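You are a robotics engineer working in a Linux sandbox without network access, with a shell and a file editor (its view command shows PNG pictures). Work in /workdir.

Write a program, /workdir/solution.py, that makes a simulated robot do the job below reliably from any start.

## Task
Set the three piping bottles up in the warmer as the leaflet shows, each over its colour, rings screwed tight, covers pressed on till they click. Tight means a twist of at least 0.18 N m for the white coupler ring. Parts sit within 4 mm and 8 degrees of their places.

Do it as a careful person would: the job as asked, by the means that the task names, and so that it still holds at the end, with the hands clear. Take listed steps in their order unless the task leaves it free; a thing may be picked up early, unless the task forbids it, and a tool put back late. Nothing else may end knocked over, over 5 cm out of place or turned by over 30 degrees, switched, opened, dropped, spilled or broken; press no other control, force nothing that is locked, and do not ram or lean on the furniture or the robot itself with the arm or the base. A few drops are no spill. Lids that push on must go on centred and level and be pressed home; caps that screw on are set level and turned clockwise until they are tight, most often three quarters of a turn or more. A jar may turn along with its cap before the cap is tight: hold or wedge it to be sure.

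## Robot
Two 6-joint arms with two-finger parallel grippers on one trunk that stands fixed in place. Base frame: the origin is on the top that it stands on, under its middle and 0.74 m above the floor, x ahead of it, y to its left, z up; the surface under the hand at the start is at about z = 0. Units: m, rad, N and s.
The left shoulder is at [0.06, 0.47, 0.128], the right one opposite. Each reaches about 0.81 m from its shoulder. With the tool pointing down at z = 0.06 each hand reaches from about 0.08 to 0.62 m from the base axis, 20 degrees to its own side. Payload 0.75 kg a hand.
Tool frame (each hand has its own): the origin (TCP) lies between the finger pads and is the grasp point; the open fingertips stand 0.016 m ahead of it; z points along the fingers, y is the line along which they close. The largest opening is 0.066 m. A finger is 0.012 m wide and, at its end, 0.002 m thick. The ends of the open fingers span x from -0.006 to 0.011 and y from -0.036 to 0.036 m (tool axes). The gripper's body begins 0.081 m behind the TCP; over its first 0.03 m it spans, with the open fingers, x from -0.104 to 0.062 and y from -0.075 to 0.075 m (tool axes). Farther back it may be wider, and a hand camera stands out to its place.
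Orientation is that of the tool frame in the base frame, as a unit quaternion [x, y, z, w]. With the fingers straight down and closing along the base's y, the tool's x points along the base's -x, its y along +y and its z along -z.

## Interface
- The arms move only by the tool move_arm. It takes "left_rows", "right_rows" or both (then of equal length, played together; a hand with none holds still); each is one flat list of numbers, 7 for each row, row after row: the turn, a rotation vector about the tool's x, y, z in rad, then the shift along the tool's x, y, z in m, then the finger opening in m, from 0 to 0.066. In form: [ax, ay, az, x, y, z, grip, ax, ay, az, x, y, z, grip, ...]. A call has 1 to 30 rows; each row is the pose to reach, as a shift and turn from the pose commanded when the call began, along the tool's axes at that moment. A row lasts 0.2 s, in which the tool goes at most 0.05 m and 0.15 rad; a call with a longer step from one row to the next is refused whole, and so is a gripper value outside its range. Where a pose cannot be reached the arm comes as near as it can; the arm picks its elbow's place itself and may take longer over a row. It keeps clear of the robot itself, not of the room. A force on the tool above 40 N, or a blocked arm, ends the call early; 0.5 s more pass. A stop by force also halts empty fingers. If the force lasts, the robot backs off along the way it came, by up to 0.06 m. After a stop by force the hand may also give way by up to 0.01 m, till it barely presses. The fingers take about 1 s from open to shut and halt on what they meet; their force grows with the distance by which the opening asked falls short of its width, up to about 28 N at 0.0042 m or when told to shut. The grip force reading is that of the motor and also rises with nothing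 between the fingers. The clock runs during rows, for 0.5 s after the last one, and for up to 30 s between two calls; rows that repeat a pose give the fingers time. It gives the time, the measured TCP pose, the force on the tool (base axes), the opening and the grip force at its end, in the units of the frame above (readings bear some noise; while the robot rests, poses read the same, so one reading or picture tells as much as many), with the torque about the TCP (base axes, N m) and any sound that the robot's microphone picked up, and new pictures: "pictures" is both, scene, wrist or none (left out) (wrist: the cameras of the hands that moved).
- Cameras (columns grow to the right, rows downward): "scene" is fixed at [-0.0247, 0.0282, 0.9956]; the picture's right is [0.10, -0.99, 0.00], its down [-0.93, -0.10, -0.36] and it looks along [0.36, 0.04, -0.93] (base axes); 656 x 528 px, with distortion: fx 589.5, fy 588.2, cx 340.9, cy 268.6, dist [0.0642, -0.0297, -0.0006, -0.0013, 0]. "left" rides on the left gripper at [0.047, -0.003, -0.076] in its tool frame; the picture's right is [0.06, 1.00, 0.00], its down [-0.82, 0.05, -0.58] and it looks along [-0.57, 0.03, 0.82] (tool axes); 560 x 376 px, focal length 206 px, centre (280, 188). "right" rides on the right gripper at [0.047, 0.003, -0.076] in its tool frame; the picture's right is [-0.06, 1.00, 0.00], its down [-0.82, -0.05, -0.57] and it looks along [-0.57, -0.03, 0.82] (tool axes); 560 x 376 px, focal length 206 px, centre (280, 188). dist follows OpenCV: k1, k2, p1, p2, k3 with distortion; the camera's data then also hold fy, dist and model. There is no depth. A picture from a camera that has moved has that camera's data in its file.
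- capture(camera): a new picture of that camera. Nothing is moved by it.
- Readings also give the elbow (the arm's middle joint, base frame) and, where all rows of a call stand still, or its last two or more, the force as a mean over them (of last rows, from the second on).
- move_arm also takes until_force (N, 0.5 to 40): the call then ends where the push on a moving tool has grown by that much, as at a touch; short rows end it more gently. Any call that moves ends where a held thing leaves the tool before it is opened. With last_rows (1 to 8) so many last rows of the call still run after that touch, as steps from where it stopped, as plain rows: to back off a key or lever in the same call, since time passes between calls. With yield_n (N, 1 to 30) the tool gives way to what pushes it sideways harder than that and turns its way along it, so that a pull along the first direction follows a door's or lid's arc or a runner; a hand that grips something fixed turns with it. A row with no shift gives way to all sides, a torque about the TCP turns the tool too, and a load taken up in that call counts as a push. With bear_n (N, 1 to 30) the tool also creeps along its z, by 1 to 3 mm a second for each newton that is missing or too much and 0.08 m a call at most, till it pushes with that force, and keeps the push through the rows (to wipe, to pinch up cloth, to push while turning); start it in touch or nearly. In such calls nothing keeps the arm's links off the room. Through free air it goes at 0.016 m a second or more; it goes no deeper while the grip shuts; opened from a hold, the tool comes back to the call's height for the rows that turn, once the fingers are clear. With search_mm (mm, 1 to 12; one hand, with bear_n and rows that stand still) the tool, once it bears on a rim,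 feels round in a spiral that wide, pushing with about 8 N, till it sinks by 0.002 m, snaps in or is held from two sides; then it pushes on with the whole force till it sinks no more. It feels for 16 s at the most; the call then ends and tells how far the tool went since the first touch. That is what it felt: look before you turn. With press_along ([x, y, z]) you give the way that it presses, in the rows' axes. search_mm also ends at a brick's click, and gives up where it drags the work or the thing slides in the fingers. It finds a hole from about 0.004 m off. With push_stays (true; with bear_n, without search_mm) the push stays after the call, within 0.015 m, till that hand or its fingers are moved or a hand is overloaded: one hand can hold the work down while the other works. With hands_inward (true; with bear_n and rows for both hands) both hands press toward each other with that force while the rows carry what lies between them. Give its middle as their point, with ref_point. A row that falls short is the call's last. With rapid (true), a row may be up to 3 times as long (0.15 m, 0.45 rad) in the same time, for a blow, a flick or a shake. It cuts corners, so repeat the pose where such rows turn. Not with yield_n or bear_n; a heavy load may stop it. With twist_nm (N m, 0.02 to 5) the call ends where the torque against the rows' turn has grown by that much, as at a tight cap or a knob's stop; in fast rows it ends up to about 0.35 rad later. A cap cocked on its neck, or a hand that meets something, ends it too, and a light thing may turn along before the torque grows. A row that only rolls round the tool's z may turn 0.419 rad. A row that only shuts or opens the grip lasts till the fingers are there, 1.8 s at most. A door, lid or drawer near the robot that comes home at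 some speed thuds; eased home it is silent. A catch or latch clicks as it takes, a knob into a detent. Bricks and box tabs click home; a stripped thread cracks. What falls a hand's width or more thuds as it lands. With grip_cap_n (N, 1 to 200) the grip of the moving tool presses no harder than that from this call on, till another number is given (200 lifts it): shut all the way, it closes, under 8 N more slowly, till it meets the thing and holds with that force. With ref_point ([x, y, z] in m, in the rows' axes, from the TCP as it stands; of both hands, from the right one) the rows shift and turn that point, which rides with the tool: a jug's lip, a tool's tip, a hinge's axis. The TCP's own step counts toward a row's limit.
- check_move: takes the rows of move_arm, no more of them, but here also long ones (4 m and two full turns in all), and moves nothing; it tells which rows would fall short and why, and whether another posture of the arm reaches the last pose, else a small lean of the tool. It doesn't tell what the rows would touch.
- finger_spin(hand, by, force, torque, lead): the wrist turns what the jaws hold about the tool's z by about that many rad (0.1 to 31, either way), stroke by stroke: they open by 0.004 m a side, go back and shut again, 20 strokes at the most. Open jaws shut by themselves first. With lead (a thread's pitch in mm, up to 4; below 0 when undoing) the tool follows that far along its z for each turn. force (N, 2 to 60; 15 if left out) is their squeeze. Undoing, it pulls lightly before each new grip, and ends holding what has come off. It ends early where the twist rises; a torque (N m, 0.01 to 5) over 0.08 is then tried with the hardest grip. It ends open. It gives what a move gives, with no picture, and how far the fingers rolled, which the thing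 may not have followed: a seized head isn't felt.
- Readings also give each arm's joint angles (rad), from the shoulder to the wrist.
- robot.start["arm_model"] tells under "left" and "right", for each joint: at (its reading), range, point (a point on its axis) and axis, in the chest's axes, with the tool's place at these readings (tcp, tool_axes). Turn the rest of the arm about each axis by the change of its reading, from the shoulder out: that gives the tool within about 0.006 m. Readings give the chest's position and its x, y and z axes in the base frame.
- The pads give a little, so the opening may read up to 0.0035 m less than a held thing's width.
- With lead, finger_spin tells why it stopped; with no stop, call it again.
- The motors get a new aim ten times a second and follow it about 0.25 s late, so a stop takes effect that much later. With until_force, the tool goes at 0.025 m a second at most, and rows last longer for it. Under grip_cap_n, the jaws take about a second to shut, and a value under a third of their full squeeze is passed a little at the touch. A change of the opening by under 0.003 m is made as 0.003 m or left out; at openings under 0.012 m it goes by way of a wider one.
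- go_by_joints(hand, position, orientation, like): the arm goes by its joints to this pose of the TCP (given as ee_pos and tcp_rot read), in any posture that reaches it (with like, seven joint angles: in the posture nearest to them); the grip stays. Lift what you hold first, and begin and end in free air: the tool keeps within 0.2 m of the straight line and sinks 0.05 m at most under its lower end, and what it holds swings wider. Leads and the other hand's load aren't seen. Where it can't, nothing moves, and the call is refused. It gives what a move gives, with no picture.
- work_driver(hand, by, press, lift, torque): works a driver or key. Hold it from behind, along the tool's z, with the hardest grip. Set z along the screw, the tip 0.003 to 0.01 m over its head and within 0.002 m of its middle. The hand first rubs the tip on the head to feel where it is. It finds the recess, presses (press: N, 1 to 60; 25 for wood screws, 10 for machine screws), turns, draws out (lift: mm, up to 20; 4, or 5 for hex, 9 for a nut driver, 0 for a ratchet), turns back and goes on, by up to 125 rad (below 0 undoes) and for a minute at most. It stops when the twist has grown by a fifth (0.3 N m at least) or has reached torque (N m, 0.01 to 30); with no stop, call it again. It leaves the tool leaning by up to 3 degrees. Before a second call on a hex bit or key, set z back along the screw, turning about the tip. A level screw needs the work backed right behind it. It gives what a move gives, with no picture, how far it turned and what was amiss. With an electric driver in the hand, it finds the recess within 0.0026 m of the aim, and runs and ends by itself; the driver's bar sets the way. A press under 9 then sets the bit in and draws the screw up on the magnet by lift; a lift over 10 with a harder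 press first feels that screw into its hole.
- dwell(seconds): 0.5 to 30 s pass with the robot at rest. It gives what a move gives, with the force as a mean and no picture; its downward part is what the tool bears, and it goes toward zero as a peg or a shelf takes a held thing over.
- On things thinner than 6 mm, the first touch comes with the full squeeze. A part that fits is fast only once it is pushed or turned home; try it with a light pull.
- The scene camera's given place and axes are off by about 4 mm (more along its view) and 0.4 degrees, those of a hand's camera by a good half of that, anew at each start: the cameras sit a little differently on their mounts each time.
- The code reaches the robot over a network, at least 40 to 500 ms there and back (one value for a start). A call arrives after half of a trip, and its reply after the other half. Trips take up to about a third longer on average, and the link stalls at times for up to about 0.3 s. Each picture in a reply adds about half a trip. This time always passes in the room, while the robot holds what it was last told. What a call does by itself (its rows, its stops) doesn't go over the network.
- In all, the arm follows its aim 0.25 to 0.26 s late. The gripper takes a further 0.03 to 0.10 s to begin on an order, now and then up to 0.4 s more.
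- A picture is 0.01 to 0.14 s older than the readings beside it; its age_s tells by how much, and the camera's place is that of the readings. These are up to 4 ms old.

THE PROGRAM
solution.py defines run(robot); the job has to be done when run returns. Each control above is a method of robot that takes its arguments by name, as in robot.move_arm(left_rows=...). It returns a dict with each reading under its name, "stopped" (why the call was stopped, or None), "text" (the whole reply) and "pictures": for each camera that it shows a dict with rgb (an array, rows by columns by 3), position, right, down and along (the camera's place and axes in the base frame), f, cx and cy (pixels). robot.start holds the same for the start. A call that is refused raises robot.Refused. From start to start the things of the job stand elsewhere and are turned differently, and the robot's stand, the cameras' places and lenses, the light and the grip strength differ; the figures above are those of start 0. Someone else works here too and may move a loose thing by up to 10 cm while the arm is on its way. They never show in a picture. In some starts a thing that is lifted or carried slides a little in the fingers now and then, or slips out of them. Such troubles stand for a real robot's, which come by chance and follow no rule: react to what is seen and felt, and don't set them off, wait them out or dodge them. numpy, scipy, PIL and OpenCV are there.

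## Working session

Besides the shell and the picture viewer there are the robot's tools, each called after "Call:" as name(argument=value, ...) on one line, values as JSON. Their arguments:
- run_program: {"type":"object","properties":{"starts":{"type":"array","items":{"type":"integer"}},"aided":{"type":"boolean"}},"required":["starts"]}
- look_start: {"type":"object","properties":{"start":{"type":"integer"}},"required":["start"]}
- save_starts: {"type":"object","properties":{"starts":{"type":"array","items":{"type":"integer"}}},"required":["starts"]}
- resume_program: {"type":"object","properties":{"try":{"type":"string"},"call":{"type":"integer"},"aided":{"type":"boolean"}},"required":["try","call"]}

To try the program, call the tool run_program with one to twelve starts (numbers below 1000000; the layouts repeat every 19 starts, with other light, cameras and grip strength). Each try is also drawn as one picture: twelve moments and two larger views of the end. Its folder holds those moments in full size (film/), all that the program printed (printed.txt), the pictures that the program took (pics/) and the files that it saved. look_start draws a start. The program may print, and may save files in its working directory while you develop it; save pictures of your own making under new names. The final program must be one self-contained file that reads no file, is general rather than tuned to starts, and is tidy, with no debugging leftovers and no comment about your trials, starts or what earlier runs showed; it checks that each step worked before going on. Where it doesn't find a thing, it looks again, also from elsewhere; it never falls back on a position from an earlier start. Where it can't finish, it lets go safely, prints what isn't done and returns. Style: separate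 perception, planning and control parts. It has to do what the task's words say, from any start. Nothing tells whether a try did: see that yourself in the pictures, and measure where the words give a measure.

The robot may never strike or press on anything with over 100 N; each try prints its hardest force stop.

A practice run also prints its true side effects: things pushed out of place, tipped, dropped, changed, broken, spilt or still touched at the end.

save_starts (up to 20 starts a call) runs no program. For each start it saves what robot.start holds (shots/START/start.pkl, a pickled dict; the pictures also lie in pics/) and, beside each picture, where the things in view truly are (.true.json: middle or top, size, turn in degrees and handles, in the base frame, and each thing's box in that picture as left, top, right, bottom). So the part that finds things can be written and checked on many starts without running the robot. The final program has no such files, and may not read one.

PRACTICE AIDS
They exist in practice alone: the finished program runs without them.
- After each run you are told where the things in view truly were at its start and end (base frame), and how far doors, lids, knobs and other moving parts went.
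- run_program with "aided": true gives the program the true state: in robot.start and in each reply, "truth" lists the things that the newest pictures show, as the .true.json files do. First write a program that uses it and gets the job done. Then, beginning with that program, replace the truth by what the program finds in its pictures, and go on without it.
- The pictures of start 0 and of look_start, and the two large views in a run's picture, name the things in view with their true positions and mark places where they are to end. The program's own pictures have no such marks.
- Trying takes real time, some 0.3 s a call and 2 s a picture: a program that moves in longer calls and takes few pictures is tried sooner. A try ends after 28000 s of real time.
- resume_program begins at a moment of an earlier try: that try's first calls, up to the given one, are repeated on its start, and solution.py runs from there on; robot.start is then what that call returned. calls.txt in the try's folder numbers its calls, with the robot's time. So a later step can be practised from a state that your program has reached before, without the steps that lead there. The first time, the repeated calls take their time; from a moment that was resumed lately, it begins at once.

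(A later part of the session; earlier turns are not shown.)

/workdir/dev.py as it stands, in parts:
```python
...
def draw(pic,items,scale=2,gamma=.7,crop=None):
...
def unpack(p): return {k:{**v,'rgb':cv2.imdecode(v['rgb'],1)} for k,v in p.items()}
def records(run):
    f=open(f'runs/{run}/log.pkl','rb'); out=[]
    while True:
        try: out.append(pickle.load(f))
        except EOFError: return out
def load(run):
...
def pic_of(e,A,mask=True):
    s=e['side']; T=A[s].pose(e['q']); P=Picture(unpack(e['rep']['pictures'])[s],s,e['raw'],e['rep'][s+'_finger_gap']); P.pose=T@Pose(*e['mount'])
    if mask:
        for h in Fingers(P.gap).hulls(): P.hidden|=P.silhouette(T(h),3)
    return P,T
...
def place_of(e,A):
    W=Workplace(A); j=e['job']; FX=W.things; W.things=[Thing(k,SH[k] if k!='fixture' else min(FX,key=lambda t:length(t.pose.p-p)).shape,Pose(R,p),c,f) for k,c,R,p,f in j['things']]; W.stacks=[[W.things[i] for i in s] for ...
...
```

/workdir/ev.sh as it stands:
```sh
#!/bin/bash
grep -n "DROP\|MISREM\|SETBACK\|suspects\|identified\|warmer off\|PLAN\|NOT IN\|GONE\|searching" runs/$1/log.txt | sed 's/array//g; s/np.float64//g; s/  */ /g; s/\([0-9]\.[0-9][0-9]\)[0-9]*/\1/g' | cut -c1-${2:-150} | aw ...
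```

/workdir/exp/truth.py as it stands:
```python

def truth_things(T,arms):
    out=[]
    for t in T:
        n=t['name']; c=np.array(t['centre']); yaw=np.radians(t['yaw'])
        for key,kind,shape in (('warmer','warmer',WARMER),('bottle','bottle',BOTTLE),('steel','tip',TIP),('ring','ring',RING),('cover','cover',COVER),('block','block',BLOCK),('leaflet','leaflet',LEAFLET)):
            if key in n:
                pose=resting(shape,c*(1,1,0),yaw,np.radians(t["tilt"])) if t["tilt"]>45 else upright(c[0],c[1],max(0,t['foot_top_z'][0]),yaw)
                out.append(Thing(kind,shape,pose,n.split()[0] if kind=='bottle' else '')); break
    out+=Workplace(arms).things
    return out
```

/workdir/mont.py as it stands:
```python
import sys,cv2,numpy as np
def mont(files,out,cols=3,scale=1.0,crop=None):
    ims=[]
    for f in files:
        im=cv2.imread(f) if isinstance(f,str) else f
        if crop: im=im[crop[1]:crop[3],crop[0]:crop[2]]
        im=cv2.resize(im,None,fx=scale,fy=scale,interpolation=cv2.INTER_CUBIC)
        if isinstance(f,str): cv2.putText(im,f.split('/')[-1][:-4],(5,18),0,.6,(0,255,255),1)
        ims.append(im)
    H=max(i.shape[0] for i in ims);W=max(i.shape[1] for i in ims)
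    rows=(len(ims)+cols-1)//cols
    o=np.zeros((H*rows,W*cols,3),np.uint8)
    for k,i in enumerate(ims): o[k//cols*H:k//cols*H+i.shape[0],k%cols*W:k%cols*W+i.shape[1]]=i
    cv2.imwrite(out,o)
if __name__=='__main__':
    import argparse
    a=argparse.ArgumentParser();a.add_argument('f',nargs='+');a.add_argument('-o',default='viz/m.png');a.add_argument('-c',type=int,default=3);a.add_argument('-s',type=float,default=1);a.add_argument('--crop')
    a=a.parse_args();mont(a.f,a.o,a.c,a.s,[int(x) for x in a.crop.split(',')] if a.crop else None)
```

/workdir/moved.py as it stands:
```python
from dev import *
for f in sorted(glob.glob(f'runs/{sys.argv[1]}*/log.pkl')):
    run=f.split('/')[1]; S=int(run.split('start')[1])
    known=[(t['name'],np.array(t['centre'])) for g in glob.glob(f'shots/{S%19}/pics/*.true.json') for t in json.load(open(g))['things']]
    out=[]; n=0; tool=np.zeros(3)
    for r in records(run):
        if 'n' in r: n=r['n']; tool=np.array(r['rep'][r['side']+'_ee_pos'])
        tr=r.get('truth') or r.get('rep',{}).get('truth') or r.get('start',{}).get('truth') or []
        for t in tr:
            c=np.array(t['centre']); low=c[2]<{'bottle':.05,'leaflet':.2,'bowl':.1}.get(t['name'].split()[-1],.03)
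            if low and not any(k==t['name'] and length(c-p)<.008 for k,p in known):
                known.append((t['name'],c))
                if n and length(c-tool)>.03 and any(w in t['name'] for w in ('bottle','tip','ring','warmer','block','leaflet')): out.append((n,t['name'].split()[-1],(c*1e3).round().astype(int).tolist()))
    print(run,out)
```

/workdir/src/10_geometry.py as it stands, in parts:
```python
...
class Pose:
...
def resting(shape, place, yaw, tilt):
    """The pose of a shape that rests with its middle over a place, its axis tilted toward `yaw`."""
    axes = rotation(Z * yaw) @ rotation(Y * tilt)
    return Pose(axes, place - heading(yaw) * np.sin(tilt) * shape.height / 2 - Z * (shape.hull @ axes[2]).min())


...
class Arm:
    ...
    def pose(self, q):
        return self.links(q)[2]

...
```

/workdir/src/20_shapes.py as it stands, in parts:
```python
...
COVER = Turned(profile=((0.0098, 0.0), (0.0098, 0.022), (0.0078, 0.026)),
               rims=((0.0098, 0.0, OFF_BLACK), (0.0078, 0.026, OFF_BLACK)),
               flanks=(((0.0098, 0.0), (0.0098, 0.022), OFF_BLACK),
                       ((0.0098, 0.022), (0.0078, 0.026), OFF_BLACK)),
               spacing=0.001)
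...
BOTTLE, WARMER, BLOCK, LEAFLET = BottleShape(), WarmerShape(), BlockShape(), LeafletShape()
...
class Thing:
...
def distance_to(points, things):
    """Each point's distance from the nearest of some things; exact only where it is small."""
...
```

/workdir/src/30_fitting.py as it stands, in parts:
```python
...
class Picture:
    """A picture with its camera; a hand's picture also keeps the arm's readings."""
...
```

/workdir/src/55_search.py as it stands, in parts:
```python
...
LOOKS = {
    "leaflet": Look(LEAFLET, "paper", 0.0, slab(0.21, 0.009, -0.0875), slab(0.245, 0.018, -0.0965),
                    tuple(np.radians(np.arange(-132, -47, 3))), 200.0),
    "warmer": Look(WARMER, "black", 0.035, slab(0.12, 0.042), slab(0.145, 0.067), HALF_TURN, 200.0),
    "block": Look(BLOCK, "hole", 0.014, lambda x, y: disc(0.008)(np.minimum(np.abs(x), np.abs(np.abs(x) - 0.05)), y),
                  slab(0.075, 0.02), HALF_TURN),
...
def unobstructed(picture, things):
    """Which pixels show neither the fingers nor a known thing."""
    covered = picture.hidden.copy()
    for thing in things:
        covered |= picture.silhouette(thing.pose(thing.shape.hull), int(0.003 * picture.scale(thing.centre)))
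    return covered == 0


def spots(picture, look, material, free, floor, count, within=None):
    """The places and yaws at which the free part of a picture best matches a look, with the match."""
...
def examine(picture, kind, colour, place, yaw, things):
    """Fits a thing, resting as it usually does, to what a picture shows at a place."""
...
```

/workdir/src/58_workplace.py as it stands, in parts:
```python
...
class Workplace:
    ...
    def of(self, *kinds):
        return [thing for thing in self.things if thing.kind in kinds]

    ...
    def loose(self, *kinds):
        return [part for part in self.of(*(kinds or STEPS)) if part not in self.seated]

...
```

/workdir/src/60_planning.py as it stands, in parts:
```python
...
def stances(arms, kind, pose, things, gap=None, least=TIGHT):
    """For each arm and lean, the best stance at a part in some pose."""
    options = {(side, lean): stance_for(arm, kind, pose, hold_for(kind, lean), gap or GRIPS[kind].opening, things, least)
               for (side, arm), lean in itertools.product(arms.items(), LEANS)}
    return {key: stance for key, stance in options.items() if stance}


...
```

Call:
run_program(starts=[122,123,124,125,126,127,128,129], aided=true)

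```text
start 122: the program ran to its end; ended at 1383 s after 533 calls; force stops 0; side effects: none; picture: runs/024_start122/film.png
truly, at the start (base frame, m): melt warmer middle [0.149, 0.151, 0.023], turned 159.0 degrees; orange piping bottle middle [0.216, 0.366, 0.046], turned 33.0 degrees; steel piping tip middle [0.194, -0.068, 0.021], turned 26.0 degrees; green piping bottle middle [0.027, 0.286, 0.046], turned -51.0 degrees; steel piping tip middle [0.335, 0.096, 0.021], turned -167.0 degrees; purple piping bottle middle [0.362, 0.037, 0.046], turned -127.0 degrees; steel piping tip middle [0.305, -0.072, 0.021], turned 148.0 degrees; white coupler ring middle [0.317, -0.377, 0.008], turned -23.0 degrees; black tip cover middle [0.399, -0.13, 0.01], turned 178.0 degrees; white coupler ring middle [0.169, -0.345, 0.008], turned -67.0 degrees; black tip cover middle [0.285, 0.032, 0.01], turned 146.0 degrees; white coupler ring middle [0.181, -0.261, 0.008], turned 151.0 degrees; black tip cover middle [0.171, -0.118, 0.01], turned -20.0 degrees; nozzle block middle [0.31, -0.21, 0.007], turned -90.0 degrees; leaflet middle [0.554, -0.06, 0.133], turned -93.0 degrees
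truly, at the end (base frame, m): melt warmer middle [0.149, 0.151, 0.023], turned 159.0 degrees; orange piping bottle middle [0.22, 0.124, 0.06], turned -23.0 degrees; steel piping tip middle [0.149, 0.15, 0.119], turned 20.0 degrees; green piping bottle middle [0.149, 0.15, 0.06], turned 67.0 degrees; steel piping tip middle [0.22, 0.124, 0.119], turned 90.0 degrees; purple piping bottle middle [0.079, 0.177, 0.06], turned 157.0 degrees; steel piping tip middle [0.079, 0.177, 0.119], turned 113.0 degrees; white coupler ring middle [0.149, 0.15, 0.102], turned 83.0 degrees; black tip cover middle [0.149, 0.15, 0.132], turned 180.0 degrees; white coupler ring middle [0.079, 0.177, 0.102], turned 125.0 degrees; black tip cover middle [0.079, 0.177, 0.132], turned -149.0 degrees; white coupler ring middle [0.22, 0.124, 0.102], turned 80.0 degrees; black tip cover middle [0.22, 0.124, 0.132], turned -61.0 degrees
Setback: the left arm was stopped: FUMBLED: the held thing left the tool
Setback: the left arm was stopped: FUMBLED: the held thing left the tool
Setback: the right arm was stopped: FUMBLED: the held thing left the tool
Setback: the warmer has left its place
Setback: the right arm was stopped: FUMBLED: the held thing left the tool
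All three bottles are set up.

start 123: the program ran to its end; ended at 1458 s after 587 calls; force stops 0; side effects: none; picture: runs/024_start123/film.png
truly, at the start (base frame, m): melt warmer middle [0.225, 0.015, 0.023], turned 4.0 degrees; orange piping bottle middle [0.327, 0.478, 0.046], turned -23.0 degrees; steel piping tip middle [0.357, 0.16, 0.021], turned -148.0 degrees; green piping bottle middle [0.177, 0.197, 0.046], turned 79.0 degrees; steel piping tip middle [0.261, -0.296, 0.021], turned 109.0 degrees; purple piping bottle middle [0.167, 0.306, 0.046], turned -94.0 degrees; steel piping tip middle [0.347, -0.252, 0.021], turned -97.0 degrees; white coupler ring middle [0.242, 0.137, 0.008], turned 125.0 degrees; black tip cover middle [0.31, -0.145, 0.01], turned 24.0 degrees; white coupler ring middle [0.44, 0.017, 0.008], turned 91.0 degrees; black tip cover middle [0.235, -0.154, 0.01], turned -154.0 degrees; white coupler ring middle [0.183, -0.102, 0.008], turned 173.0 degrees; black tip cover middle [0.143, -0.156, 0.01], turned 3.0 degrees; nozzle block middle [0.41, -0.16, 0.007], turned -90.0 degrees; leaflet middle [0.593, -0.032, 0.133], turned -86.0 degrees
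truly, at the end (base frame, m): melt warmer middle [0.225, 0.016, 0.023], turned 4.0 degrees; orange piping bottle middle [0.151, 0.01, 0.06], turned -86.0 degrees; steel piping tip middle [0.151, 0.01, 0.119], turned 65.0 degrees; green piping bottle middle [0.225, 0.016, 0.06], turned -179.0 degrees; steel piping tip middle [0.225, 0.016, 0.119], turned 138.0 degrees; purple piping bottle middle [0.301, 0.02, 0.06], turned -86.0 degrees; steel piping tip middle [0.301, 0.02, 0.119], turned -83.0 degrees; white coupler ring middle [0.301, 0.02, 0.102], turned 39.0 degrees; black tip cover middle [0.301, 0.02, 0.132], turned -46.0 degrees; white coupler ring middle [0.225, 0.016, 0.102], turned 90.0 degrees; black tip cover middle [0.225, 0.016, 0.132], turned -61.0 degrees; white coupler ring middle [0.151, 0.01, 0.102], turned -138.0 degrees; black tip cover middle [0.151, 0.01, 0.132], turned -120.0 degrees
Setback: the orange bottle has slipped out over its place
Setback: the left arm was stopped: FUMBLED: the held thing left the tool
Setback: the warmer has left its place
Setback: the left arm was stopped: stopped in row 5 (left hand): the held thing left the tool; the commanded pose is now the measured one
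Setback: the left arm was stopped: FUMBLED: the held thing left the tool
Setback: the right arm was stopped: FUMBLED: the held thing left the tool
Setback: the fingers did not take the cover
All three bottles are set up.

start 124: the program ran to its end; ended at 1254 s after 559 calls; force stops 0; side effects: none; picture: runs/024_start124/film.png
truly, at the start (base frame, m): melt warmer middle [0.427, 0.062, 0.023], turned 144.0 degrees; orange piping bottle middle [0.266, 0.36, 0.046], turned 157.0 degrees; steel piping tip middle [0.205, 0.002, 0.021], turned -178.0 degrees; green piping bottle middle [0.425, 0.218, 0.046], turned -19.0 degrees; steel piping tip middle [0.121, -0.023, 0.021], turned -32.0 degrees; purple piping bottle middle [0.209, 0.095, 0.046], turned -166.0 degrees; steel piping tip middle [0.192, -0.145, 0.021], turned -95.0 degrees; white coupler ring middle [0.422, -0.096, 0.008], turned 95.0 degrees; black tip cover middle [0.312, -0.12, 0.01], turned -178.0 degrees; white coupler ring middle [0.542, -0.247, 0.008], turned 26.0 degrees; black tip cover middle [0.3, -0.259, 0.01], turned -26.0 degrees; white coupler ring middle [0.178, -0.216, 0.008], turned 31.0 degrees; black tip cover middle [0.277, -0.36, 0.01], turned 119.0 degrees; nozzle block middle [0.41, -0.21, 0.007], turned -90.0 degrees; leaflet middle [0.682, 0.04, 0.133], turned -93.0 degrees
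truly, at the end (base frame, m): melt warmer middle [0.427, 0.062, 0.023], turned 144.0 degrees; orange piping bottle middle [0.487, 0.017, 0.06], turned -126.0 degrees; green piping bottle middle [0.426, 0.062, 0.06], turned -36.0 degrees; steel piping tip middle [0.487, 0.017, 0.119], turned 138.0 degrees; purple piping bottle middle [0.366, 0.106, 0.06], turned -128.0 degrees; white coupler ring middle [0.487, 0.017, 0.102], turned 68.0 degrees; black tip cover middle [0.366, 0.106, 0.132], turned -136.0 degrees; white coupler ring middle [0.426, 0.062, 0.102], turned 29.0 degrees; black tip cover middle [0.487, 0.017, 0.132], turned -90.0 degrees; white coupler ring middle [0.366, 0.106, 0.102], turned -65.0 degrees; black tip cover middle [0.426, 0.061, 0.132], turned -120.0 degrees
Setback: the left arm was stopped: FUMBLED: the held thing left the tool
Setback: the warmer has left its place
Setback: the left arm was stopped: FUMBLED: the held thing left the tool
Setback: the right arm was stopped: FUMBLED: the held thing left the tool
Setback: the right arm was stopped: FUMBLED: the held thing left the tool
All three bottles are set up.

start 125: the program ran to its end; ended at 795 s after 310 calls; force stops 0; side effects: none; picture: runs/024_start125/film.png
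truly, at the start (base frame, m): melt warmer middle [0.315, 0.093, 0.023], turned -91.0 degrees; orange piping bottle middle [0.455, 0.233, 0.046], turned -134.0 degrees; steel piping tip middle [0.343, 0.255, 0.021], turned 166.0 degrees; green piping bottle middle [0.368, 0.384, 0.046], turned -164.0 degrees; steel piping tip middle [0.508, -0.243, 0.021], turned -68.0 degrees; purple piping bottle middle [0.183, 0.103, 0.046], turned 167.0 degrees; steel piping tip middle [0.248, -0.212, 0.021], turned 81.0 degrees; white coupler ring middle [0.417, 0.055, 0.008], turned -77.0 degrees; black tip cover middle [0.208, -0.15, 0.01], turned 164.0 degrees; white coupler ring middle [0.5, -0.169, 0.008], turned 124.0 degrees; black tip cover middle [0.204, 0.04, 0.01], turned -100.0 degrees; white coupler ring middle [0.249, -0.3, 0.008], turned 86.0 degrees; black tip cover middle [0.302, -0.101, 0.01], turned 25.0 degrees; nozzle block middle [0.41, -0.16, 0.007], turned -90.0 degrees; leaflet middle [0.642, 0.223, 0.133], turned -101.0 degrees
truly, at the end (base frame, m): melt warmer middle [0.315, 0.093, 0.023], turned -91.0 degrees; orange piping bottle middle [0.316, 0.168, 0.06], turned 179.0 degrees; steel piping tip middle [0.343, 0.255, 0.021], turned 166.0 degrees; green piping bottle middle [0.315, 0.092, 0.06], turned 89.0 degrees; steel piping tip middle [0.508, -0.243, 0.021], turned -68.0 degrees; purple piping bottle middle [0.313, 0.017, 0.06], turned -1.0 degrees; steel piping tip middle [0.313, 0.017, 0.12], turned 93.0 degrees; white coupler ring middle [0.417, 0.055, 0.008], turned -77.0 degrees; black tip cover middle [0.208, -0.15, 0.01], turned 164.0 degrees; white coupler ring middle [0.5, -0.169, 0.008], turned 124.0 degrees; black tip cover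 middle [0.204, 0.04, 0.01], turned -100.0 degrees; white coupler ring middle [0.249, -0.3, 0.008], turned 86.0 degrees; black tip cover middle [0.302, -0.101, 0.01], turned 25.0 degrees
Setback: the left arm was stopped: FUMBLED: the held thing left the tool
Setback: the left arm was stopped: stopped in row 5 (left hand): the held thing left the tool; the commanded pose is now the measured one
Setback: the warmer has left its place
Setback: the warmer was not found again
Setback: the warmer was not found again
Setback: the warmer was not found again
Setback: the warmer was not found again
Setback: the warmer was not found again
Setback: the warmer was not found again
Setback: the warmer was not found again
Setback: the warmer was not found again
Setback: the warmer was not found again
Setback: the warmer was not found again
Setback: the warmer was not found again
Setback: the warmer was not found again
Setback: the warmer was not found again
Setback: the warmer was not found again
Setback: the warmer was not found again
Setback: the warmer was not found again
Setback: the warmer was not found again
Setback: the warmer was not found again
Setback: the warmer was not found again
Not done: the tip at the orange place is not set; the ring at the orange place is not set; the cover at the orange place is not set; the tip at the green place is not set; the ring at the green place is not set; the cover at the green place is not set; the ring at the purple place is not set; the cover at the purple place is not set

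start 126: the program ran to its end; ended at 1194 s after 509 calls; force stops 0; side effects: none; picture: runs/024_start126/film.png
truly, at the start (base frame, m): melt warmer middle [0.217, 0.243, 0.023], turned 23.0 degrees; orange piping bottle middle [0.242, 0.481, 0.046], turned 34.0 degrees; steel piping tip middle [0.15, 0.092, 0.021], turned 176.0 degrees; green piping bottle middle [0.406, 0.22, 0.046], turned -91.0 degrees; steel piping tip middle [0.085, -0.218, 0.021], turned 99.0 degrees; purple piping bottle middle [0.316, 0.43, 0.046], turned -5.0 degrees; steel piping tip middle [0.133, -0.252, 0.021], turned -161.0 degrees; white coupler ring middle [0.127, -0.073, 0.008], turned 170.0 degrees; black tip cover middle [0.246, -0.06, 0.01], turned -172.0 degrees; white coupler ring middle [0.442, -0.313, 0.008], turned 55.0 degrees; black tip cover middle [0.264, 0.024, 0.01], turned -153.0 degrees; white coupler ring middle [0.447, -0.134, 0.008], turned 53.0 degrees; black tip cover middle [0.319, 0.023, 0.01], turned 147.0 degrees; nozzle block middle [0.36, -0.21, 0.007], turned -90.0 degrees; leaflet middle [0.61, 0.141, 0.133], turned -101.0 degrees
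truly, at the end (base frame, m): melt warmer middle [0.217, 0.243, 0.023], turned 23.0 degrees; orange piping bottle middle [0.148, 0.214, 0.06], turned -70.0 degrees; steel piping tip middle [0.218, 0.243, 0.119], turned -170.0 degrees; green piping bottle middle [0.217, 0.243, 0.06], turned 21.0 degrees; steel piping tip middle [0.287, 0.272, 0.119], turned 155.0 degrees; purple piping bottle middle [0.286, 0.272, 0.06], turned -69.0 degrees; steel piping tip middle [0.148, 0.214, 0.119], turned -161.0 degrees; white coupler ring middle [0.217, 0.243, 0.102], turned -167.0 degrees; black tip cover middle [0.287, 0.272, 0.132], turned -6.0 degrees; white coupler ring middle [0.148, 0.214, 0.102], turned 10.0 degrees; black tip cover middle [0.148, 0.214, 0.132], turned -104.0 degrees; white coupler ring middle [0.286, 0.272, 0.102], turned -171.0 degrees; black tip cover middle [0.218, 0.243, 0.132], turned -151.0 degrees
Setback: the left arm was stopped: FUMBLED: the held thing left the tool
Setback: the tip has slipped out over its place
Setback: the left arm was stopped: FUMBLED: the held thing left the tool
Setback: the warmer has left its place
Setback: the left arm was stopped: FUMBLED: the held thing left the tool
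All three bottles are set up.

start 127: the program ran to its end; ended at 1426 s after 591 calls; force stops 0; side effects: none; picture: runs/024_start127/film.png
truly, at the start (base frame, m): melt warmer middle [0.309, 0.014, 0.023], turned -78.0 degrees; orange piping bottle middle [0.276, 0.198, 0.046], turned 163.0 degrees; steel piping tip middle [0.076, -0.192, 0.021], turned -118.0 degrees; green piping bottle middle [0.168, 0.252, 0.046], turned -100.0 degrees; steel piping tip middle [0.519, -0.245, 0.021], turned -29.0 degrees; purple piping bottle middle [0.386, 0.208, 0.046], turned -134.0 degrees; steel piping tip middle [0.224, -0.242, 0.021], turned -148.0 degrees; white coupler ring middle [0.215, -0.434, 0.008], turned 112.0 degrees; black tip cover middle [0.402, -0.111, 0.01], turned 80.0 degrees; white coupler ring middle [0.201, 0.061, 0.008], turned -152.0 degrees; black tip cover middle [0.304, -0.273, 0.01], turned -93.0 degrees; white coupler ring middle [0.528, -0.4, 0.008], turned 55.0 degrees; black tip cover middle [0.181, -0.119, 0.01], turned -130.0 degrees; nozzle block middle [0.41, -0.26, 0.007], turned -90.0 degrees; leaflet middle [0.654, 0.071, 0.133], turned -94.0 degrees
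truly, at the end (base frame, m): melt warmer middle [0.309, 0.014, 0.023], turned -78.0 degrees; orange piping bottle middle [0.294, 0.088, 0.06], turned 8.0 degrees; green piping bottle middle [0.309, 0.014, 0.06], turned -79.0 degrees; steel piping tip middle [0.309, 0.014, 0.119], turned 1.0 degrees; purple piping bottle middle [0.324, -0.059, 0.06], turned -170.0 degrees; white coupler ring middle [0.324, -0.059, 0.102], turned 155.0 degrees; black tip cover middle [0.309, 0.014, 0.132], turned 179.0 degrees; white coupler ring middle [0.294, 0.088, 0.102], turned -64.0 degrees; black tip cover middle [0.324, -0.059, 0.132], turned -28.0 degrees; white coupler ring middle [0.309, 0.014, 0.102], turned 81.0 degrees; black tip cover middle [0.294, 0.088, 0.132], turned -102.0 degrees
Setback: the left arm was stopped: FUMBLED: the held thing left the tool
Setback: the tip is no longer where it was
Setback: the right arm was stopped: FUMBLED: the held thing left the tool
Setback: the right arm was stopped: FUMBLED: the held thing left the tool
Setback: the right arm was stopped: FUMBLED: the held thing left the tool
Setback: the warmer has left its place
All three bottles are set up.

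start 128: the program ran to its end; ended at 1403 s after 515 calls; force stops 0; side effects: none; picture: runs/024_start128/film.png
truly, at the start (base frame, m): melt warmer middle [0.222, 0.01, 0.023], turned 16.0 degrees; orange piping bottle middle [0.303, 0.163, 0.046], turned 151.0 degrees; steel piping tip middle [0.069, -0.3, 0.021], turned -15.0 degrees; green piping bottle middle [0.271, 0.299, 0.046], turned -132.0 degrees; steel piping tip middle [0.284, -0.289, 0.021], turned 66.0 degrees; purple piping bottle middle [0.301, -0.155, 0.046], turned -42.0 degrees; steel piping tip middle [0.19, -0.102, 0.021], turned 106.0 degrees; white coupler ring middle [0.392, 0.145, 0.008], turned -135.0 degrees; black tip cover middle [0.258, -0.222, 0.01], turned -34.0 degrees; white coupler ring middle [0.427, -0.131, 0.008], turned -60.0 degrees; black tip cover middle [0.199, -0.405, 0.01], turned -110.0 degrees; white coupler ring middle [0.165, -0.186, 0.008], turned 12.0 degrees; black tip cover middle [0.221, -0.159, 0.01], turned 107.0 degrees; nozzle block middle [0.41, -0.26, 0.007], turned -90.0 degrees; leaflet middle [0.654, -0.049, 0.133], turned -96.0 degrees
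truly, at the end (base frame, m): melt warmer middle [0.222, 0.01, 0.023], turned 16.0 degrees; orange piping bottle middle [0.15, -0.01, 0.06], turned -167.0 degrees; steel piping tip middle [0.222, 0.01, 0.119], turned -122.0 degrees; green piping bottle middle [0.222, 0.01, 0.06], turned -167.0 degrees; steel piping tip middle [0.294, 0.03, 0.119], turned 51.0 degrees; purple piping bottle middle [0.294, 0.03, 0.06], turned -76.0 degrees; steel piping tip middle [0.15, -0.01, 0.119], turned -156.0 degrees; white coupler ring middle [0.294, 0.03, 0.102], turned -149.0 degrees; black tip cover middle [0.222, 0.01, 0.132], turned 54.0 degrees; white coupler ring middle [0.222, 0.01, 0.102], turned -43.0 degrees; black tip cover middle [0.15, -0.01, 0.132], turned -43.0 degrees; white coupler ring middle [0.15, -0.01, 0.102], turned -1.0 degrees; black tip cover middle [0.294, 0.03, 0.132], turned 28.0 degrees
Setback: the left arm was stopped: FUMBLED: the held thing left the tool
Setback: the right arm was stopped: FUMBLED: the held thing left the tool
Setback: the tip is no longer where it was
Setback: the left arm was stopped: FUMBLED: the held thing left the tool
Setback: the warmer has left its place
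Setback: the fingers did not get around the cover
Setback: the cover has slipped out over its place
All three bottles are set up.

start 129: the program ran to its end; ended at 1842 s after 663 calls; force stops 0; side effects: none; picture: runs/024_start129/film.png
truly, at the start (base frame, m): melt warmer middle [0.361, 0.02, 0.023], turned -7.0 degrees; orange piping bottle middle [0.266, 0.257, 0.046], turned 31.0 degrees; steel piping tip middle [0.258, -0.253, 0.021], turned -25.0 degrees; green piping bottle middle [0.401, 0.131, 0.046], turned 65.0 degrees; steel piping tip middle [0.505, -0.19, 0.021], turned -145.0 degrees; purple piping bottle middle [0.198, 0.114, 0.046], turned -99.0 degrees; steel piping tip middle [0.115, -0.015, 0.021], turned 37.0 degrees; white coupler ring middle [0.503, -0.106, 0.008], turned 41.0 degrees; black tip cover middle [0.273, -0.341, 0.01], turned 60.0 degrees; white coupler ring middle [0.421, -0.088, 0.008], turned 164.0 degrees; black tip cover middle [0.179, 0.003, 0.01], turned 75.0 degrees; white coupler ring middle [0.257, -0.141, 0.008], turned 82.0 degrees; black tip cover middle [0.309, -0.149, 0.01], turned -16.0 degrees; nozzle block middle [0.41, -0.26, 0.007], turned -90.0 degrees; leaflet middle [0.65, 0.056, 0.133], turned -88.0 degrees
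truly, at the end (base frame, m): melt warmer middle [0.362, 0.02, 0.023], turned -7.0 degrees; orange piping bottle middle [0.287, 0.029, 0.06], turned -10.0 degrees; steel piping tip middle [0.436, 0.01, 0.119], turned -45.0 degrees; green piping bottle middle [0.362, 0.02, 0.06], turned 80.0 degrees; steel piping tip middle [0.362, 0.02, 0.119], turned -117.0 degrees; purple piping bottle middle [0.436, 0.01, 0.06], turned -11.0 degrees; steel piping tip middle [0.287, 0.029, 0.119], turned -10.0 degrees; white coupler ring middle [0.287, 0.029, 0.102], turned -3.0 degrees; black tip cover middle [0.287, 0.029, 0.132], turned -143.0 degrees; white coupler ring middle [0.362, 0.02, 0.102], turned 151.0 degrees; black tip cover middle [0.362, 0.02, 0.132], turned 62.0 degrees; white coupler ring middle [0.436, 0.01, 0.102], turned 12.0 degrees; black tip cover middle [0.397, -0.042, 0.01], turned 55.0 degrees
Setback: the left arm was stopped: FUMBLED: the held thing left the tool
Setback: the tip is no longer where it was
Setback: the warmer has left its place
Setback: the right arm was stopped: FUMBLED: the held thing left the tool
Setback: no way was found to bring a tip to its place
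Setback: no way was found to bring a tip to its place
Setback: the left arm was stopped: FUMBLED: the held thing left the tool
Setback: the right arm was stopped: FUMBLED: the held thing left the tool
Setback: no way was found to bring a cover to its place
Setback: no way was found to bring a cover to its place
Setback: no way was found to bring a cover to its place
Setback: no way was found to bring a cover to its place
Setback: no way was found to bring a cover to its place
Setback: no way was found to bring a cover to its place
Setback: no way was found to bring a cover to its place
Setback: no way was found to bring a cover to its place
Not done: the cover at the purple place is not set
```

```bash
cd /workdir; python3 dig.py 024 | cut -c1-900; ./ev.sh 024_start125 | tail -12; ./ev.sh 024_start129 | tail -32
```

```text
024_start122 END 0 cpu 177.4 F [(11, '506', 'lower'), (12, '265', 'lower')] 
     48:FUMBLED: the held thing left the tool; 48:SETBACK the left arm was stopped: FUMBLED: the held thing left the too; 99:FUMBLED: the held thing left the tool; 99:SETBACK the left arm was stopped: FUMBLED: the held thing left the too; 146:staging; 153:far 0.66 3mm 7deg; 154:far 0.63 2mm 9deg; 172:MET A RIM; 242:FUMBLED: the held thing left the tool; 242:SETBACK the right arm was stopped: FUMBLED: the held thing left the to; 310:staging; 325:SETBACK the warmer has left its place; 334:warmer off by 51.94764402111176 0.1720066957670176; 425:FUMBLED: the held thing left the tool; 425:SETBACK the right arm was stopped: FUMBLED: the held thing left the to; 442:staging
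024_start123 END 0 cpu 196.2 F [(16, '506', 'lower'), (23, '491', 'lower')] 
     36:FUMBLED: the held thing left the tool; 38:SETBACK the orange bottle has slipped out over its place; 94:FUMBLED: the held thing left the tool; 94:SETBACK the left arm was stopped: FUMBLED: the held thing left the too; 125:SETBACK the warmer has left its place; 137:warmer off by 31.943834343712076 0.022326056197123904; 152:staging; 171:stopped in row 5 (left hand): the held thing left the tool; the commanded pose is now the ; 171:SETBACK the left arm was stopped: stopped in row 5 (left hand): the he; 211:FUMBLED: the held thing left the tool; 211:SETBACK the left arm was stopped: FUMBLED: the held thing left the too; 463:FUMBLED: the held thing left the tool; 463:SETBACK the right arm was stopped: FUMBLED: the held thing left the to; 491:far 0.85 6mm 4deg; 491:MET A RIM; 496:MET A RIM; 501:MET A RIM; 508:{'heard': 'thud'}; 509:NOT IN PLACE; 517:SETBACK the fingers did not take the 
024_start124 END 0 cpu 161.8 F [(14, '281', 'screw'), (15, '288', 'screw')] 
     33:FUMBLED: the held thing left the tool; 33:SETBACK the left arm was stopped: FUMBLED: the held thing left the too; 48:SETBACK the warmer has left its place; 57:warmer off by 43.32893998166606 0.1085424397769622; 110:FUMBLED: the held thing left the tool; 110:SETBACK the left arm was stopped: FUMBLED: the held thing left the too; 156:staging; 245:FUMBLED: the held thing left the tool; 245:SETBACK the right arm was stopped: FUMBLED: the held thing left the to; 364:staging; 438:FUMBLED: the held thing left the tool; 438:SETBACK the right arm was stopped: FUMBLED: the held thing left the to
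024_start125 END 8 cpu 111.5 F [(11, '139', 'lower'), (11, '18', 'calibrate_arms')] 
     50:FUMBLED: the held thing left the tool; 50:SETBACK the left arm was stopped: FUMBLED: the held thing left the too; 85:stopped in row 5 (left hand): the held thing left the tool; the commanded pose is now the ; 85:SETBACK the left arm was stopped: stopped in row 5 (left hand): the he; 101:staging; 131:searching; score was 0.01; 148:SETBACK the warmer has left its place; 159:SETBACK the warmer was not found again; 167:SETBACK the warmer was not found again; 173:SETBACK the warmer was not found again
024_start126 END 0 cpu 174.5 F [(14, '114', 'rise'), (14, '200', 'approach')] 
     63:FUMBLED: the held thing left the tool; 63:SETBACK the left arm was stopped: FUMBLED: the held thing left the too; 119:far 0.82 2mm 9deg; 123:staging; 147:FUMBLED: the held thing left the tool; 149:SETBACK the tip has slipped out over its place; 177:FUMBLED: the held thing left the tool; 177:SETBACK the left arm was stopped: FUMBLED: the held thing left the too; 210:SETBACK the warmer has left its place; 217:warmer off by 27.86847324540199 0.11871324788451214; 254:staging; 321:staging; 347:MET A RIM; 351:MET A RIM; 432:FUMBLED: the held thing left the tool; 432:SETBACK the left arm was stopped: FUMBLED: the held thing left the too
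024_start127 END 0 cpu 164.9 F [(11, '88', 'lower'), (12, '231', 'holds_tight')] 
     49:FUMBLED: the held thing left the tool; 49:SETBACK the left arm was stopped: FUMBLED: the held thing left the too; 89:far 0.77 2mm 10deg; 89:MET A RIM; 100:searching; score was 0.01; 100:SETBACK the tip is no longer where it was; 122:FUMBLED: the held thing left the tool; 122:SETBACK the right arm was stopped: FUMBLED: the held thing left the to; 342:FUMBLED: the held thing left the tool; 342:SETBACK the right arm was stopped: FUMBLED: the held thing left the to; 448:FUMBLED: the held thing left the tool; 448:SETBACK the right arm was stopped: FUMBLED: the held thing left the to; 464:SETBACK the warmer has left its place; 476:warmer off by 23.11216073164844 0.019929074244575105; 532:staging
024_start128 END 0 cpu 181.3 F [(13, '89', 'lower'), (14, '128', 'lower')] 
     33:FUMBLED: the held thing left the tool; 33:SETBACK the left arm was stopped: FUMBLED: the held thing left the too; 100:FUMBLED: the held thing left the tool; 100:SETBACK the right arm was stopped: FUMBLED: the held thing left the to; 118:GONE [('cover', array([ 254.2, -222.5,    9.2]))]; 149:searching; score was 0.39; 149:SETBACK the tip is no longer where it was; 185:FUMBLED: the held thing left the tool; 185:SETBACK the left arm was stopped: FUMBLED: the held thing left the too; 274:SETBACK the warmer has left its place; 281:warmer off by 43.329661010320955 0.13314831150613946; 431:staging; 439:SETBACK the fingers did not get around the cover; 444:staging; 450:far 0.9 3mm 8deg; 466:FUMBLED: the held thing left the tool; 468:SETBACK the cover has slipped out over its place
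024_start129 END 1 cpu 253.5 F [(15, '392', 'screw'), (16, '388', 'screw')] 
     33:FUMBLED: the held thing left the tool; 33:SETBACK the left arm was stopped: FUMBLED: the held thing left the too; 125:searching; score was 0.02; 125:SETBACK the tip is no longer where it was; 143:SETBACK the warmer has left its place; 153:warmer off by 24.456862147871735 0.16629304180044643; 160:FUMBLED: the held thing left the tool; 160:SETBACK the right arm was stopped: FUMBLED: the held thing left the to; 177:SETBACK no way was found to bring a tip to its place; 188:SETBACK no way was found to bring a tip to its place; 201:staging; 202:GONE [('cover', array([ 308. , -150.6,    9.7]))]; 207:far 0.67 4mm 4deg; 210:stopped in row 6 (right hand): the force on the tool changed by as much as was asked; the ; 288:FUMBLED: the held thing left the tool; 288:SETBACK the left arm was stopped: FUMBLED: the held thing left the too; 356:staging; 454:FUMBLED: the held thing left the tool; 45
184:SETBACK the left arm was stopped: stopped in row 5 (left hand): the held thing left the tool; the commanded pose is now the measured one
198: suspects bottle (([117., 122., 0.]), 3.55)
202: identified ('purple bottle', ([102.6, 115.4, 18.4]), (90.27)) 0.84
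203:PLAN purple bottle [102.6 115.4 18.4] left slot None cost 2.4 lean 45
228:PLAN purple bottle [204. 117. 46.] left slot 2 cost 0.1 lean -0
271:PLAN tip [ 243.9 -216. 21. ] right slot 2 cost 0.1 lean 12
274: searching; score was 0.01
276:PLAN tip [ 308.7 -263.6 21. ] right slot 2 cost 0.1 lean 12
323:MISREMEMBER [-33.6 33.3 0. ] 0.13
324:PLAN tip [341.6 252.6 20.7] left slot 0 cost 0.1 lean -12
327:SETBACK the warmer has left its place
339:SETBACK the warmer was not found again
918:PLAN cover [ 270.4 -343.2 9.7] right slot 0 cost 1.5 lean -25
936:DROP cover
938:SETBACK the right arm was stopped: FUMBLED: the held thing left the tool
953: suspects cover (([ 309., -315., 0.]), 1.87) (([401., 30., 46.]), 1.18) (([327., 42., 46.]), 0.69) (([460., -34., 46.]), 0.65) (([396., -20., 46.]
957: identified ('cover', ([ 310.6, -312.4, 9. ]), (90.08)) 0.96
958:PLAN cover [ 310.6 -312.4 9. ] right slot 0 cost 1.5 lean -25
1034:PLAN cover [178.2 1.5 10.1] right slot None cost 4.3 lean 25
1060:PLAN cover [141. -30. 9.8] left slot 1 cost 1.5 lean 25
1130:SETBACK no way was found to bring a cover to its place
1141: suspects cover (([396., -46., 0.]), 1.38) (([460., -30., 46.]), 0.61) (([255., 55., 46.]), 0.6) (([467., 39., 46.]), 0.55) (([246., 0., 46.]), 0
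1145: identified ('cover', ([394.7, -44.2, 8.9]), (90.04)) 0.92
1146:SETBACK no way was found to bring a cover to its place
1157: suspects cover (([396., -47., 0.]), 1.63) (([401., -1., 46.]), 1.09) (([401., 24., 46.]), 0.86) (([397., -28., 46.]), 0.68) (([462., -33., 46.])
1161: identified ('cover', ([396.9, -43.1, 9.9]), (89.87)) 0.91
1162:SETBACK no way was found to bring a cover to its place
1171: suspects cover (([398., -46., 0.]), 1.52) (([328., 2., 46.]), 0.91) (([410., 34., 46.]), 0.9) (([465., 38., 46.]), 0.63) (([457., -32., 46.]), 0
1175: identified ('cover', ([396.7, -41.3, 10.1]), (90.13)) 0.92
1176:SETBACK no way was found to bring a cover to its place
1187: suspects cover (([398., -47., 0.]), 1.68) (([404., 32., 46.]), 1.28) (([401., -10., 46.]), 1.1) (([467., 41., 46.]), 0.71) (([327., 42., 46.]), 
1191: identified ('cover', ([394.6, -42.2, 10. ]), (90.13)) 0.91
1192:SETBACK no way was found to bring a cover to its place
1201: suspects cover (([396., -46., 0.]), 1.33) (([461., -29., 46.]), 0.6) (([247., 6., 46.]), 0.57) (([467., 39., 46.]), 0.54) (([257., 58., 46.]), 0
1205: identified ('cover', ([395.1, -42.1, 10.2]), (90.15)) 0.92
1206:SETBACK no way was found to bring a cover to its place
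1217: suspects cover (([398., -47., 0.]), 1.64) (([401., -4., 46.]), 1.19) (([404., 31., 46.]), 1.06) (([466., 40., 46.]), 0.63) (([462., -33., 46.]),
1221: identified ('cover', ([395.4, -45.7, 9.5]), (90.03)) 0.92
1222:SETBACK no way was found to bring a cover to its place
1231: suspects cover (([396., -46., 0.]), 1.6) (([410., 35., 46.]), 0.93) (([328., 2., 46.]), 0.92) (([465., 38., 46.]), 0.59) (([457., -33., 46.]), 0
1235: identified ('cover', ([395. , -43.7, 9.6]), (90.01)) 0.9
1236:SETBACK no way was found to bring a cover to its place
1247: suspects cover (([398., -46., 0.]), 1.69) (([404., 33., 46.]), 1.28) (([401., -12., 46.]), 1.11) (([467., 40., 46.]), 0.73) (([327., 42., 46.]),
1251: identified ('cover', ([396.3, -42.3, 9.8]), (90.13)) 0.91
```

```bash
cd /workdir; python3 moved.py 024 | cut -c1-300; cat > t_wf.py <<'EOF'
from dev import *
run='024_start125'; R=records(run); L,A=load(run)
i=[k for k,r in enumerate(R) if r.get('n')==159][0]
sc=[r for r in R[i:] if 'scene' in r and 'n' not in r][0]
pics=[pic_of(L[n],A)[0] for n in range(149,160) if L[n]['rep']['pictures']]
S=Picture(unpack(sc['scene'])['scene']); S.pose=Pose(S.pose.R,L[159]['job']['scene']); pics=[S]+pics
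W=place_of(L[159],A); things=W.of('fixture','leaflet'); look=LOOKS['warmer']; ims=[]
for P in pics:
    free=unobstructed(P,things); it=[]
    for place,yaw,match in spots(P,look,'black',free,0.,3):
        t,s=examine(P,'warmer','',place,yaw,things); print(P.side,place*1e3,np.degrees(yaw).round(),round(match,2),round(s,2),t.centre*1e3); it.append((WARMER,t.pose))
    ims.append(draw(P,it,scale=.9))
mont(ims,'viz/m.png',3)
EOF
python3 t_wf.py
```

```text
024_start122 [(48, 'bottle', [232, 327, 46]), (99, 'tip', [335, 99, 9]), (242, 'ring', [209, -313, 8]), (425, 'cover', [412, -64, 10])]
024_start123 [(94, 'tip', [411, 167, 9]), (171, 'tip', [319, 138, 9]), (463, 'cover', [85, -162, 13]), (508, 'cover', [131, -76, 10]), (512, 'cover', [117, -84, 10])]
024_start124 [(110, 'tip', [122, -85, 9]), (245, 'ring', [160, -200, 8])]
024_start125 [(85, 'bottle', [104, 119, 20]), (131, 'tip', [313, -261, 21])]
024_start126 [(177, 'ring', [193, -79, 8]), (331, 'ring', [186, -7, 18]), (432, 'cover', [259, 176, 10])]
024_start127 [(49, 'bottle', [310, 222, 20]), (100, 'tip', [194, -182, 21]), (122, 'tip', [94, -152, 9]), (342, 'ring', [273, -392, 8]), (448, 'cover', [119, -121, 10])]
024_start128 [(33, 'bottle', [289, 227, 46]), (100, 'tip', [278, -293, 9]), (100, 'cover', [350, -166, 10]), (106, 'tip', [289, -296, 9]), (109, 'tip', [298, -298, 9]), (111, 'tip', [306, -301, 9]), (114, 'tip', [316, -304, 9]), (116, 'tip', [326, -307, 9]), (118, 'tip', [340, -311, 9]), (121, 'tip'
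024_start129 [(33, 'bottle', [297, 165, 46]), (125, 'tip', [234, -321, 21]), (160, 'tip', [291, -157, 9]), (160, 'cover', [396, -42, 10]), (288, 'ring', [242, -139, 8]), (454, 'cover', [313, -312, 10])]
None [ -90. -351.    0.] -90.0 0.53 0.18 [ -87.58 -339.96   22.89]
None [282. 606.   0.] -105.0 0.48 0.31 [288.49 601.02  23.25]
None [ 345. -660.    0.] -180.0 0.44 0.37 [ 344.32 -658.12   22.91]
left [312.  90.   0.] -90.0 0.46 0.72 [313.03  90.52  22.93]
```

View /workdir/viz/m.png

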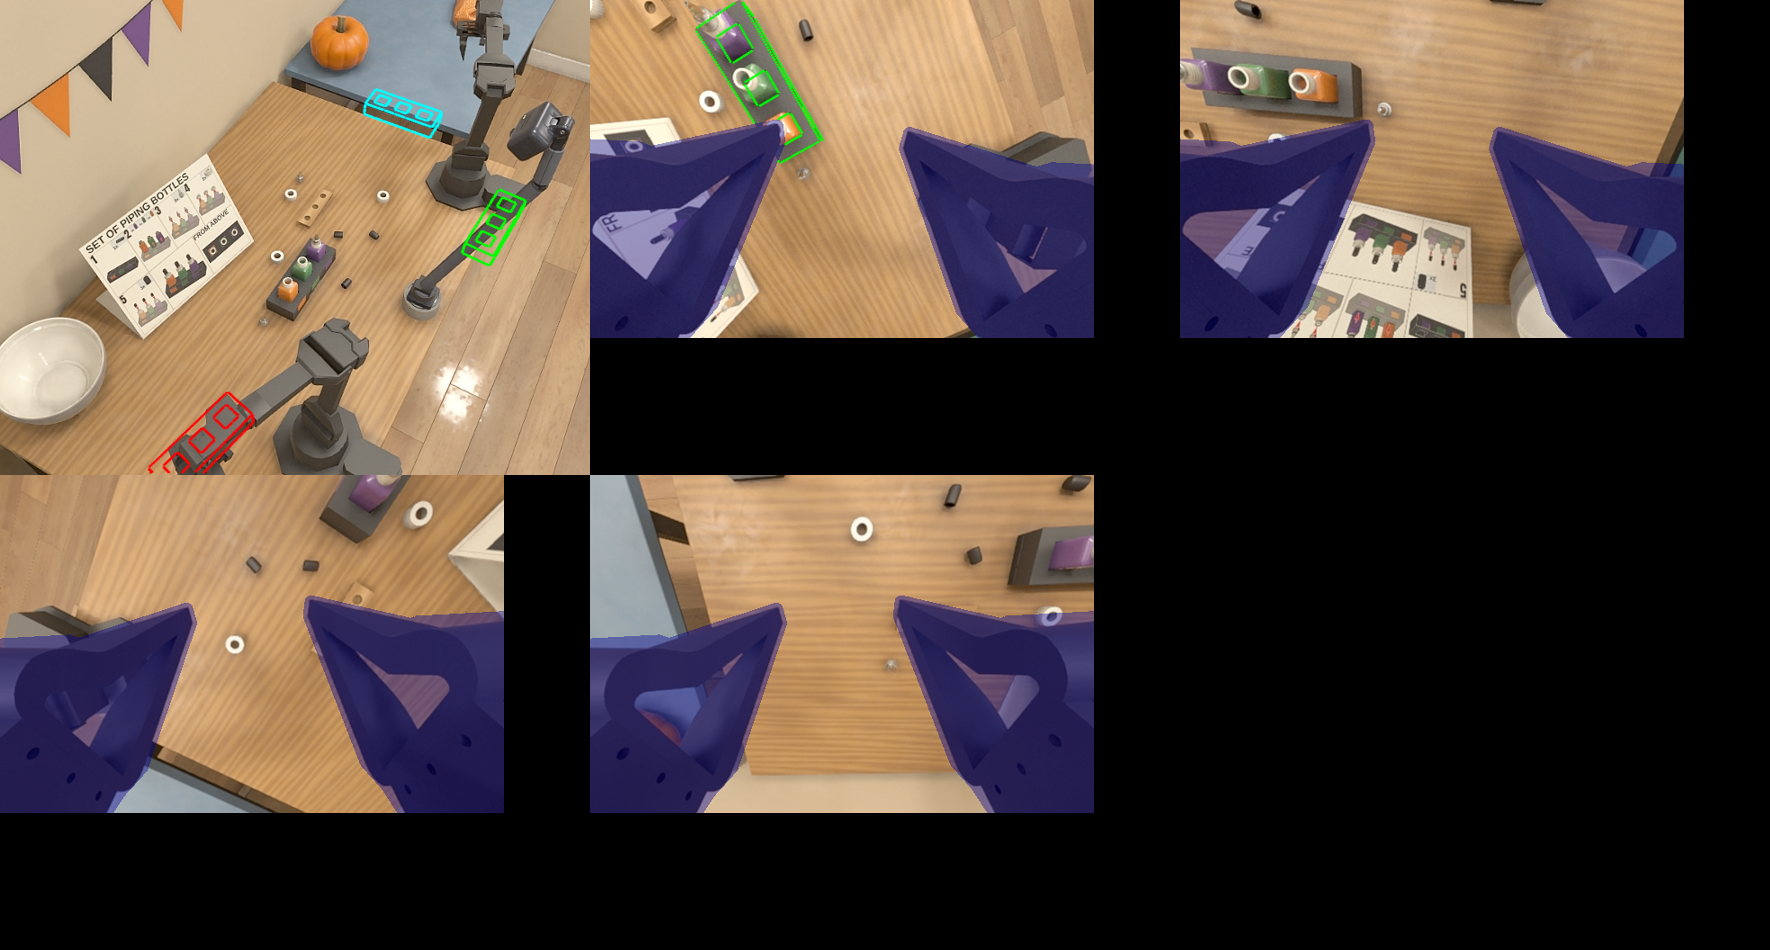

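```bash
cd /workdir; cat > t_np.py <<'EOF'
from dev import *
run='024_start129'; L,A=load(run)
for n in [max(k for k in L if isinstance(k,int) and k<=m) for m in (177,188)]+[None]:
    if n is None:
        n=max(k for k in L if isinstance(k,int)); 
    print(n,[ (t.kind,(t.centre*1e3).round()) for t in place_of(L[n],A).loose('tip')])
W=place_of(L[n],A)
for yaw in (55,235):
    part=Thing('cover',COVER,resting(COVER,np.array([.3965,-.0425,0]),np.radians(yaw),np.pi/2))
    print(yaw,distance_to(part.pose(COVER.hull),W.things).min()*1e3)
    for least in (.005,.0,-.005):
        o=stances(A,'cover',part.pose,W.things,.029,least); print(least,[(k[0][0],int(np.degrees(k[1])),round(s.clear*1e3,1)) for k,s in o.items()])
EOF
python3 t_np.py; ./ev.sh 024_start129 | sed -n 8,26p
```

```text
177 [('tip', array([ 288., -167.,   20.]))]
188 [('tip', array([ 288., -169.,   20.]))]
640 []
55 -2.609854608658341
0.005 []
0.0 [('r', 115, np.float64(0.3)), ('r', 125, np.float64(1.4)), ('r', -125, np.float64(2.1))]
-0.005 [('r', 102, np.float64(-4.7)), ('r', 115, np.float64(0.3)), ('r', 125, np.float64(1.4)), ('r', -125, np.float64(2.1))]
235 -3.5232976604786317
0.005 [('r', -35, np.float64(5.1)), ('r', 55, np.float64(5.6))]
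0.0 [('r', -35, np.float64(5.1)), ('r', 55, np.float64(5.6)), ('r', -55, np.float64(0.8)), ('r', -65, np.float64(0.2))]
-0.005 [('r', -35, np.float64(5.1)), ('r', 55, np.float64(5.6)), ('r', -55, np.float64(0.8)), ('r', -65, np.float64(0.2)), ('r', -78, np.float64(-2.3))]
167:PLAN purple bottle [198.6 113.7 45.8] left slot 2 cost 0.7 lean 25
212:PLAN tip [112.6 -11.8 21.9] left slot 0 cost 0.1 lean -0
259:PLAN tip [ 504.7 -193.9 20.3] right slot 1 cost 0.3 lean 24
307:PLAN tip [ 254.6 -255.3 20.4] right slot 2 cost 0.4 lean 24
309: searching; score was 0.02
310:SETBACK the tip is no longer where it was
325: suspects tip (([ 231., -322., 0.]), 2.06) (([326., -12., 46.]), 0.73) (([395., 52., 46.]), 0.73) (([329., 55., 46.]), 0.73) (([636., 495., 0.]), 
329: identified ('tip', ([ 229.3, -323.5, 20.5]), (0.27)) 0.83
330:MISREMEMBER [ 4. 24.2 0. ] 0.16
331:PLAN tip [ 229.3 -323.5 20.5] right slot 2 cost 0.9 lean 35
333:SETBACK the warmer has left its place
344: warmer off by 24.45 0.16
345:PLAN tip [ 229.3 -323.5 20.5] right slot 2 cost 0.9 lean -35
362:DROP tip
364:SETBACK the right arm was stopped: FUMBLED: the held thing left the tool
379: suspects tip (([ 288., -167., 0.]), 1.8) (([650., 494., 0.]), 0.81) (([397., 48., 46.]), 0.72) (([323., -8., 46.]), 0.71) (([328., 54., 46.]), 0.
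383: identified ('tip', ([ 288. , -156.5, 8.4]), (106.21)) 0.74
384:SETBACK no way was found to bring a tip to its place
393: suspects tip (([ 288., -169., 0.]), 2.05) (([256., 63., 46.]), 0.57) (([246., 1., 46.]), 0.55) (([837., 327., 0.]), 0.4) (([837., 450., 0.]), 0.3
```

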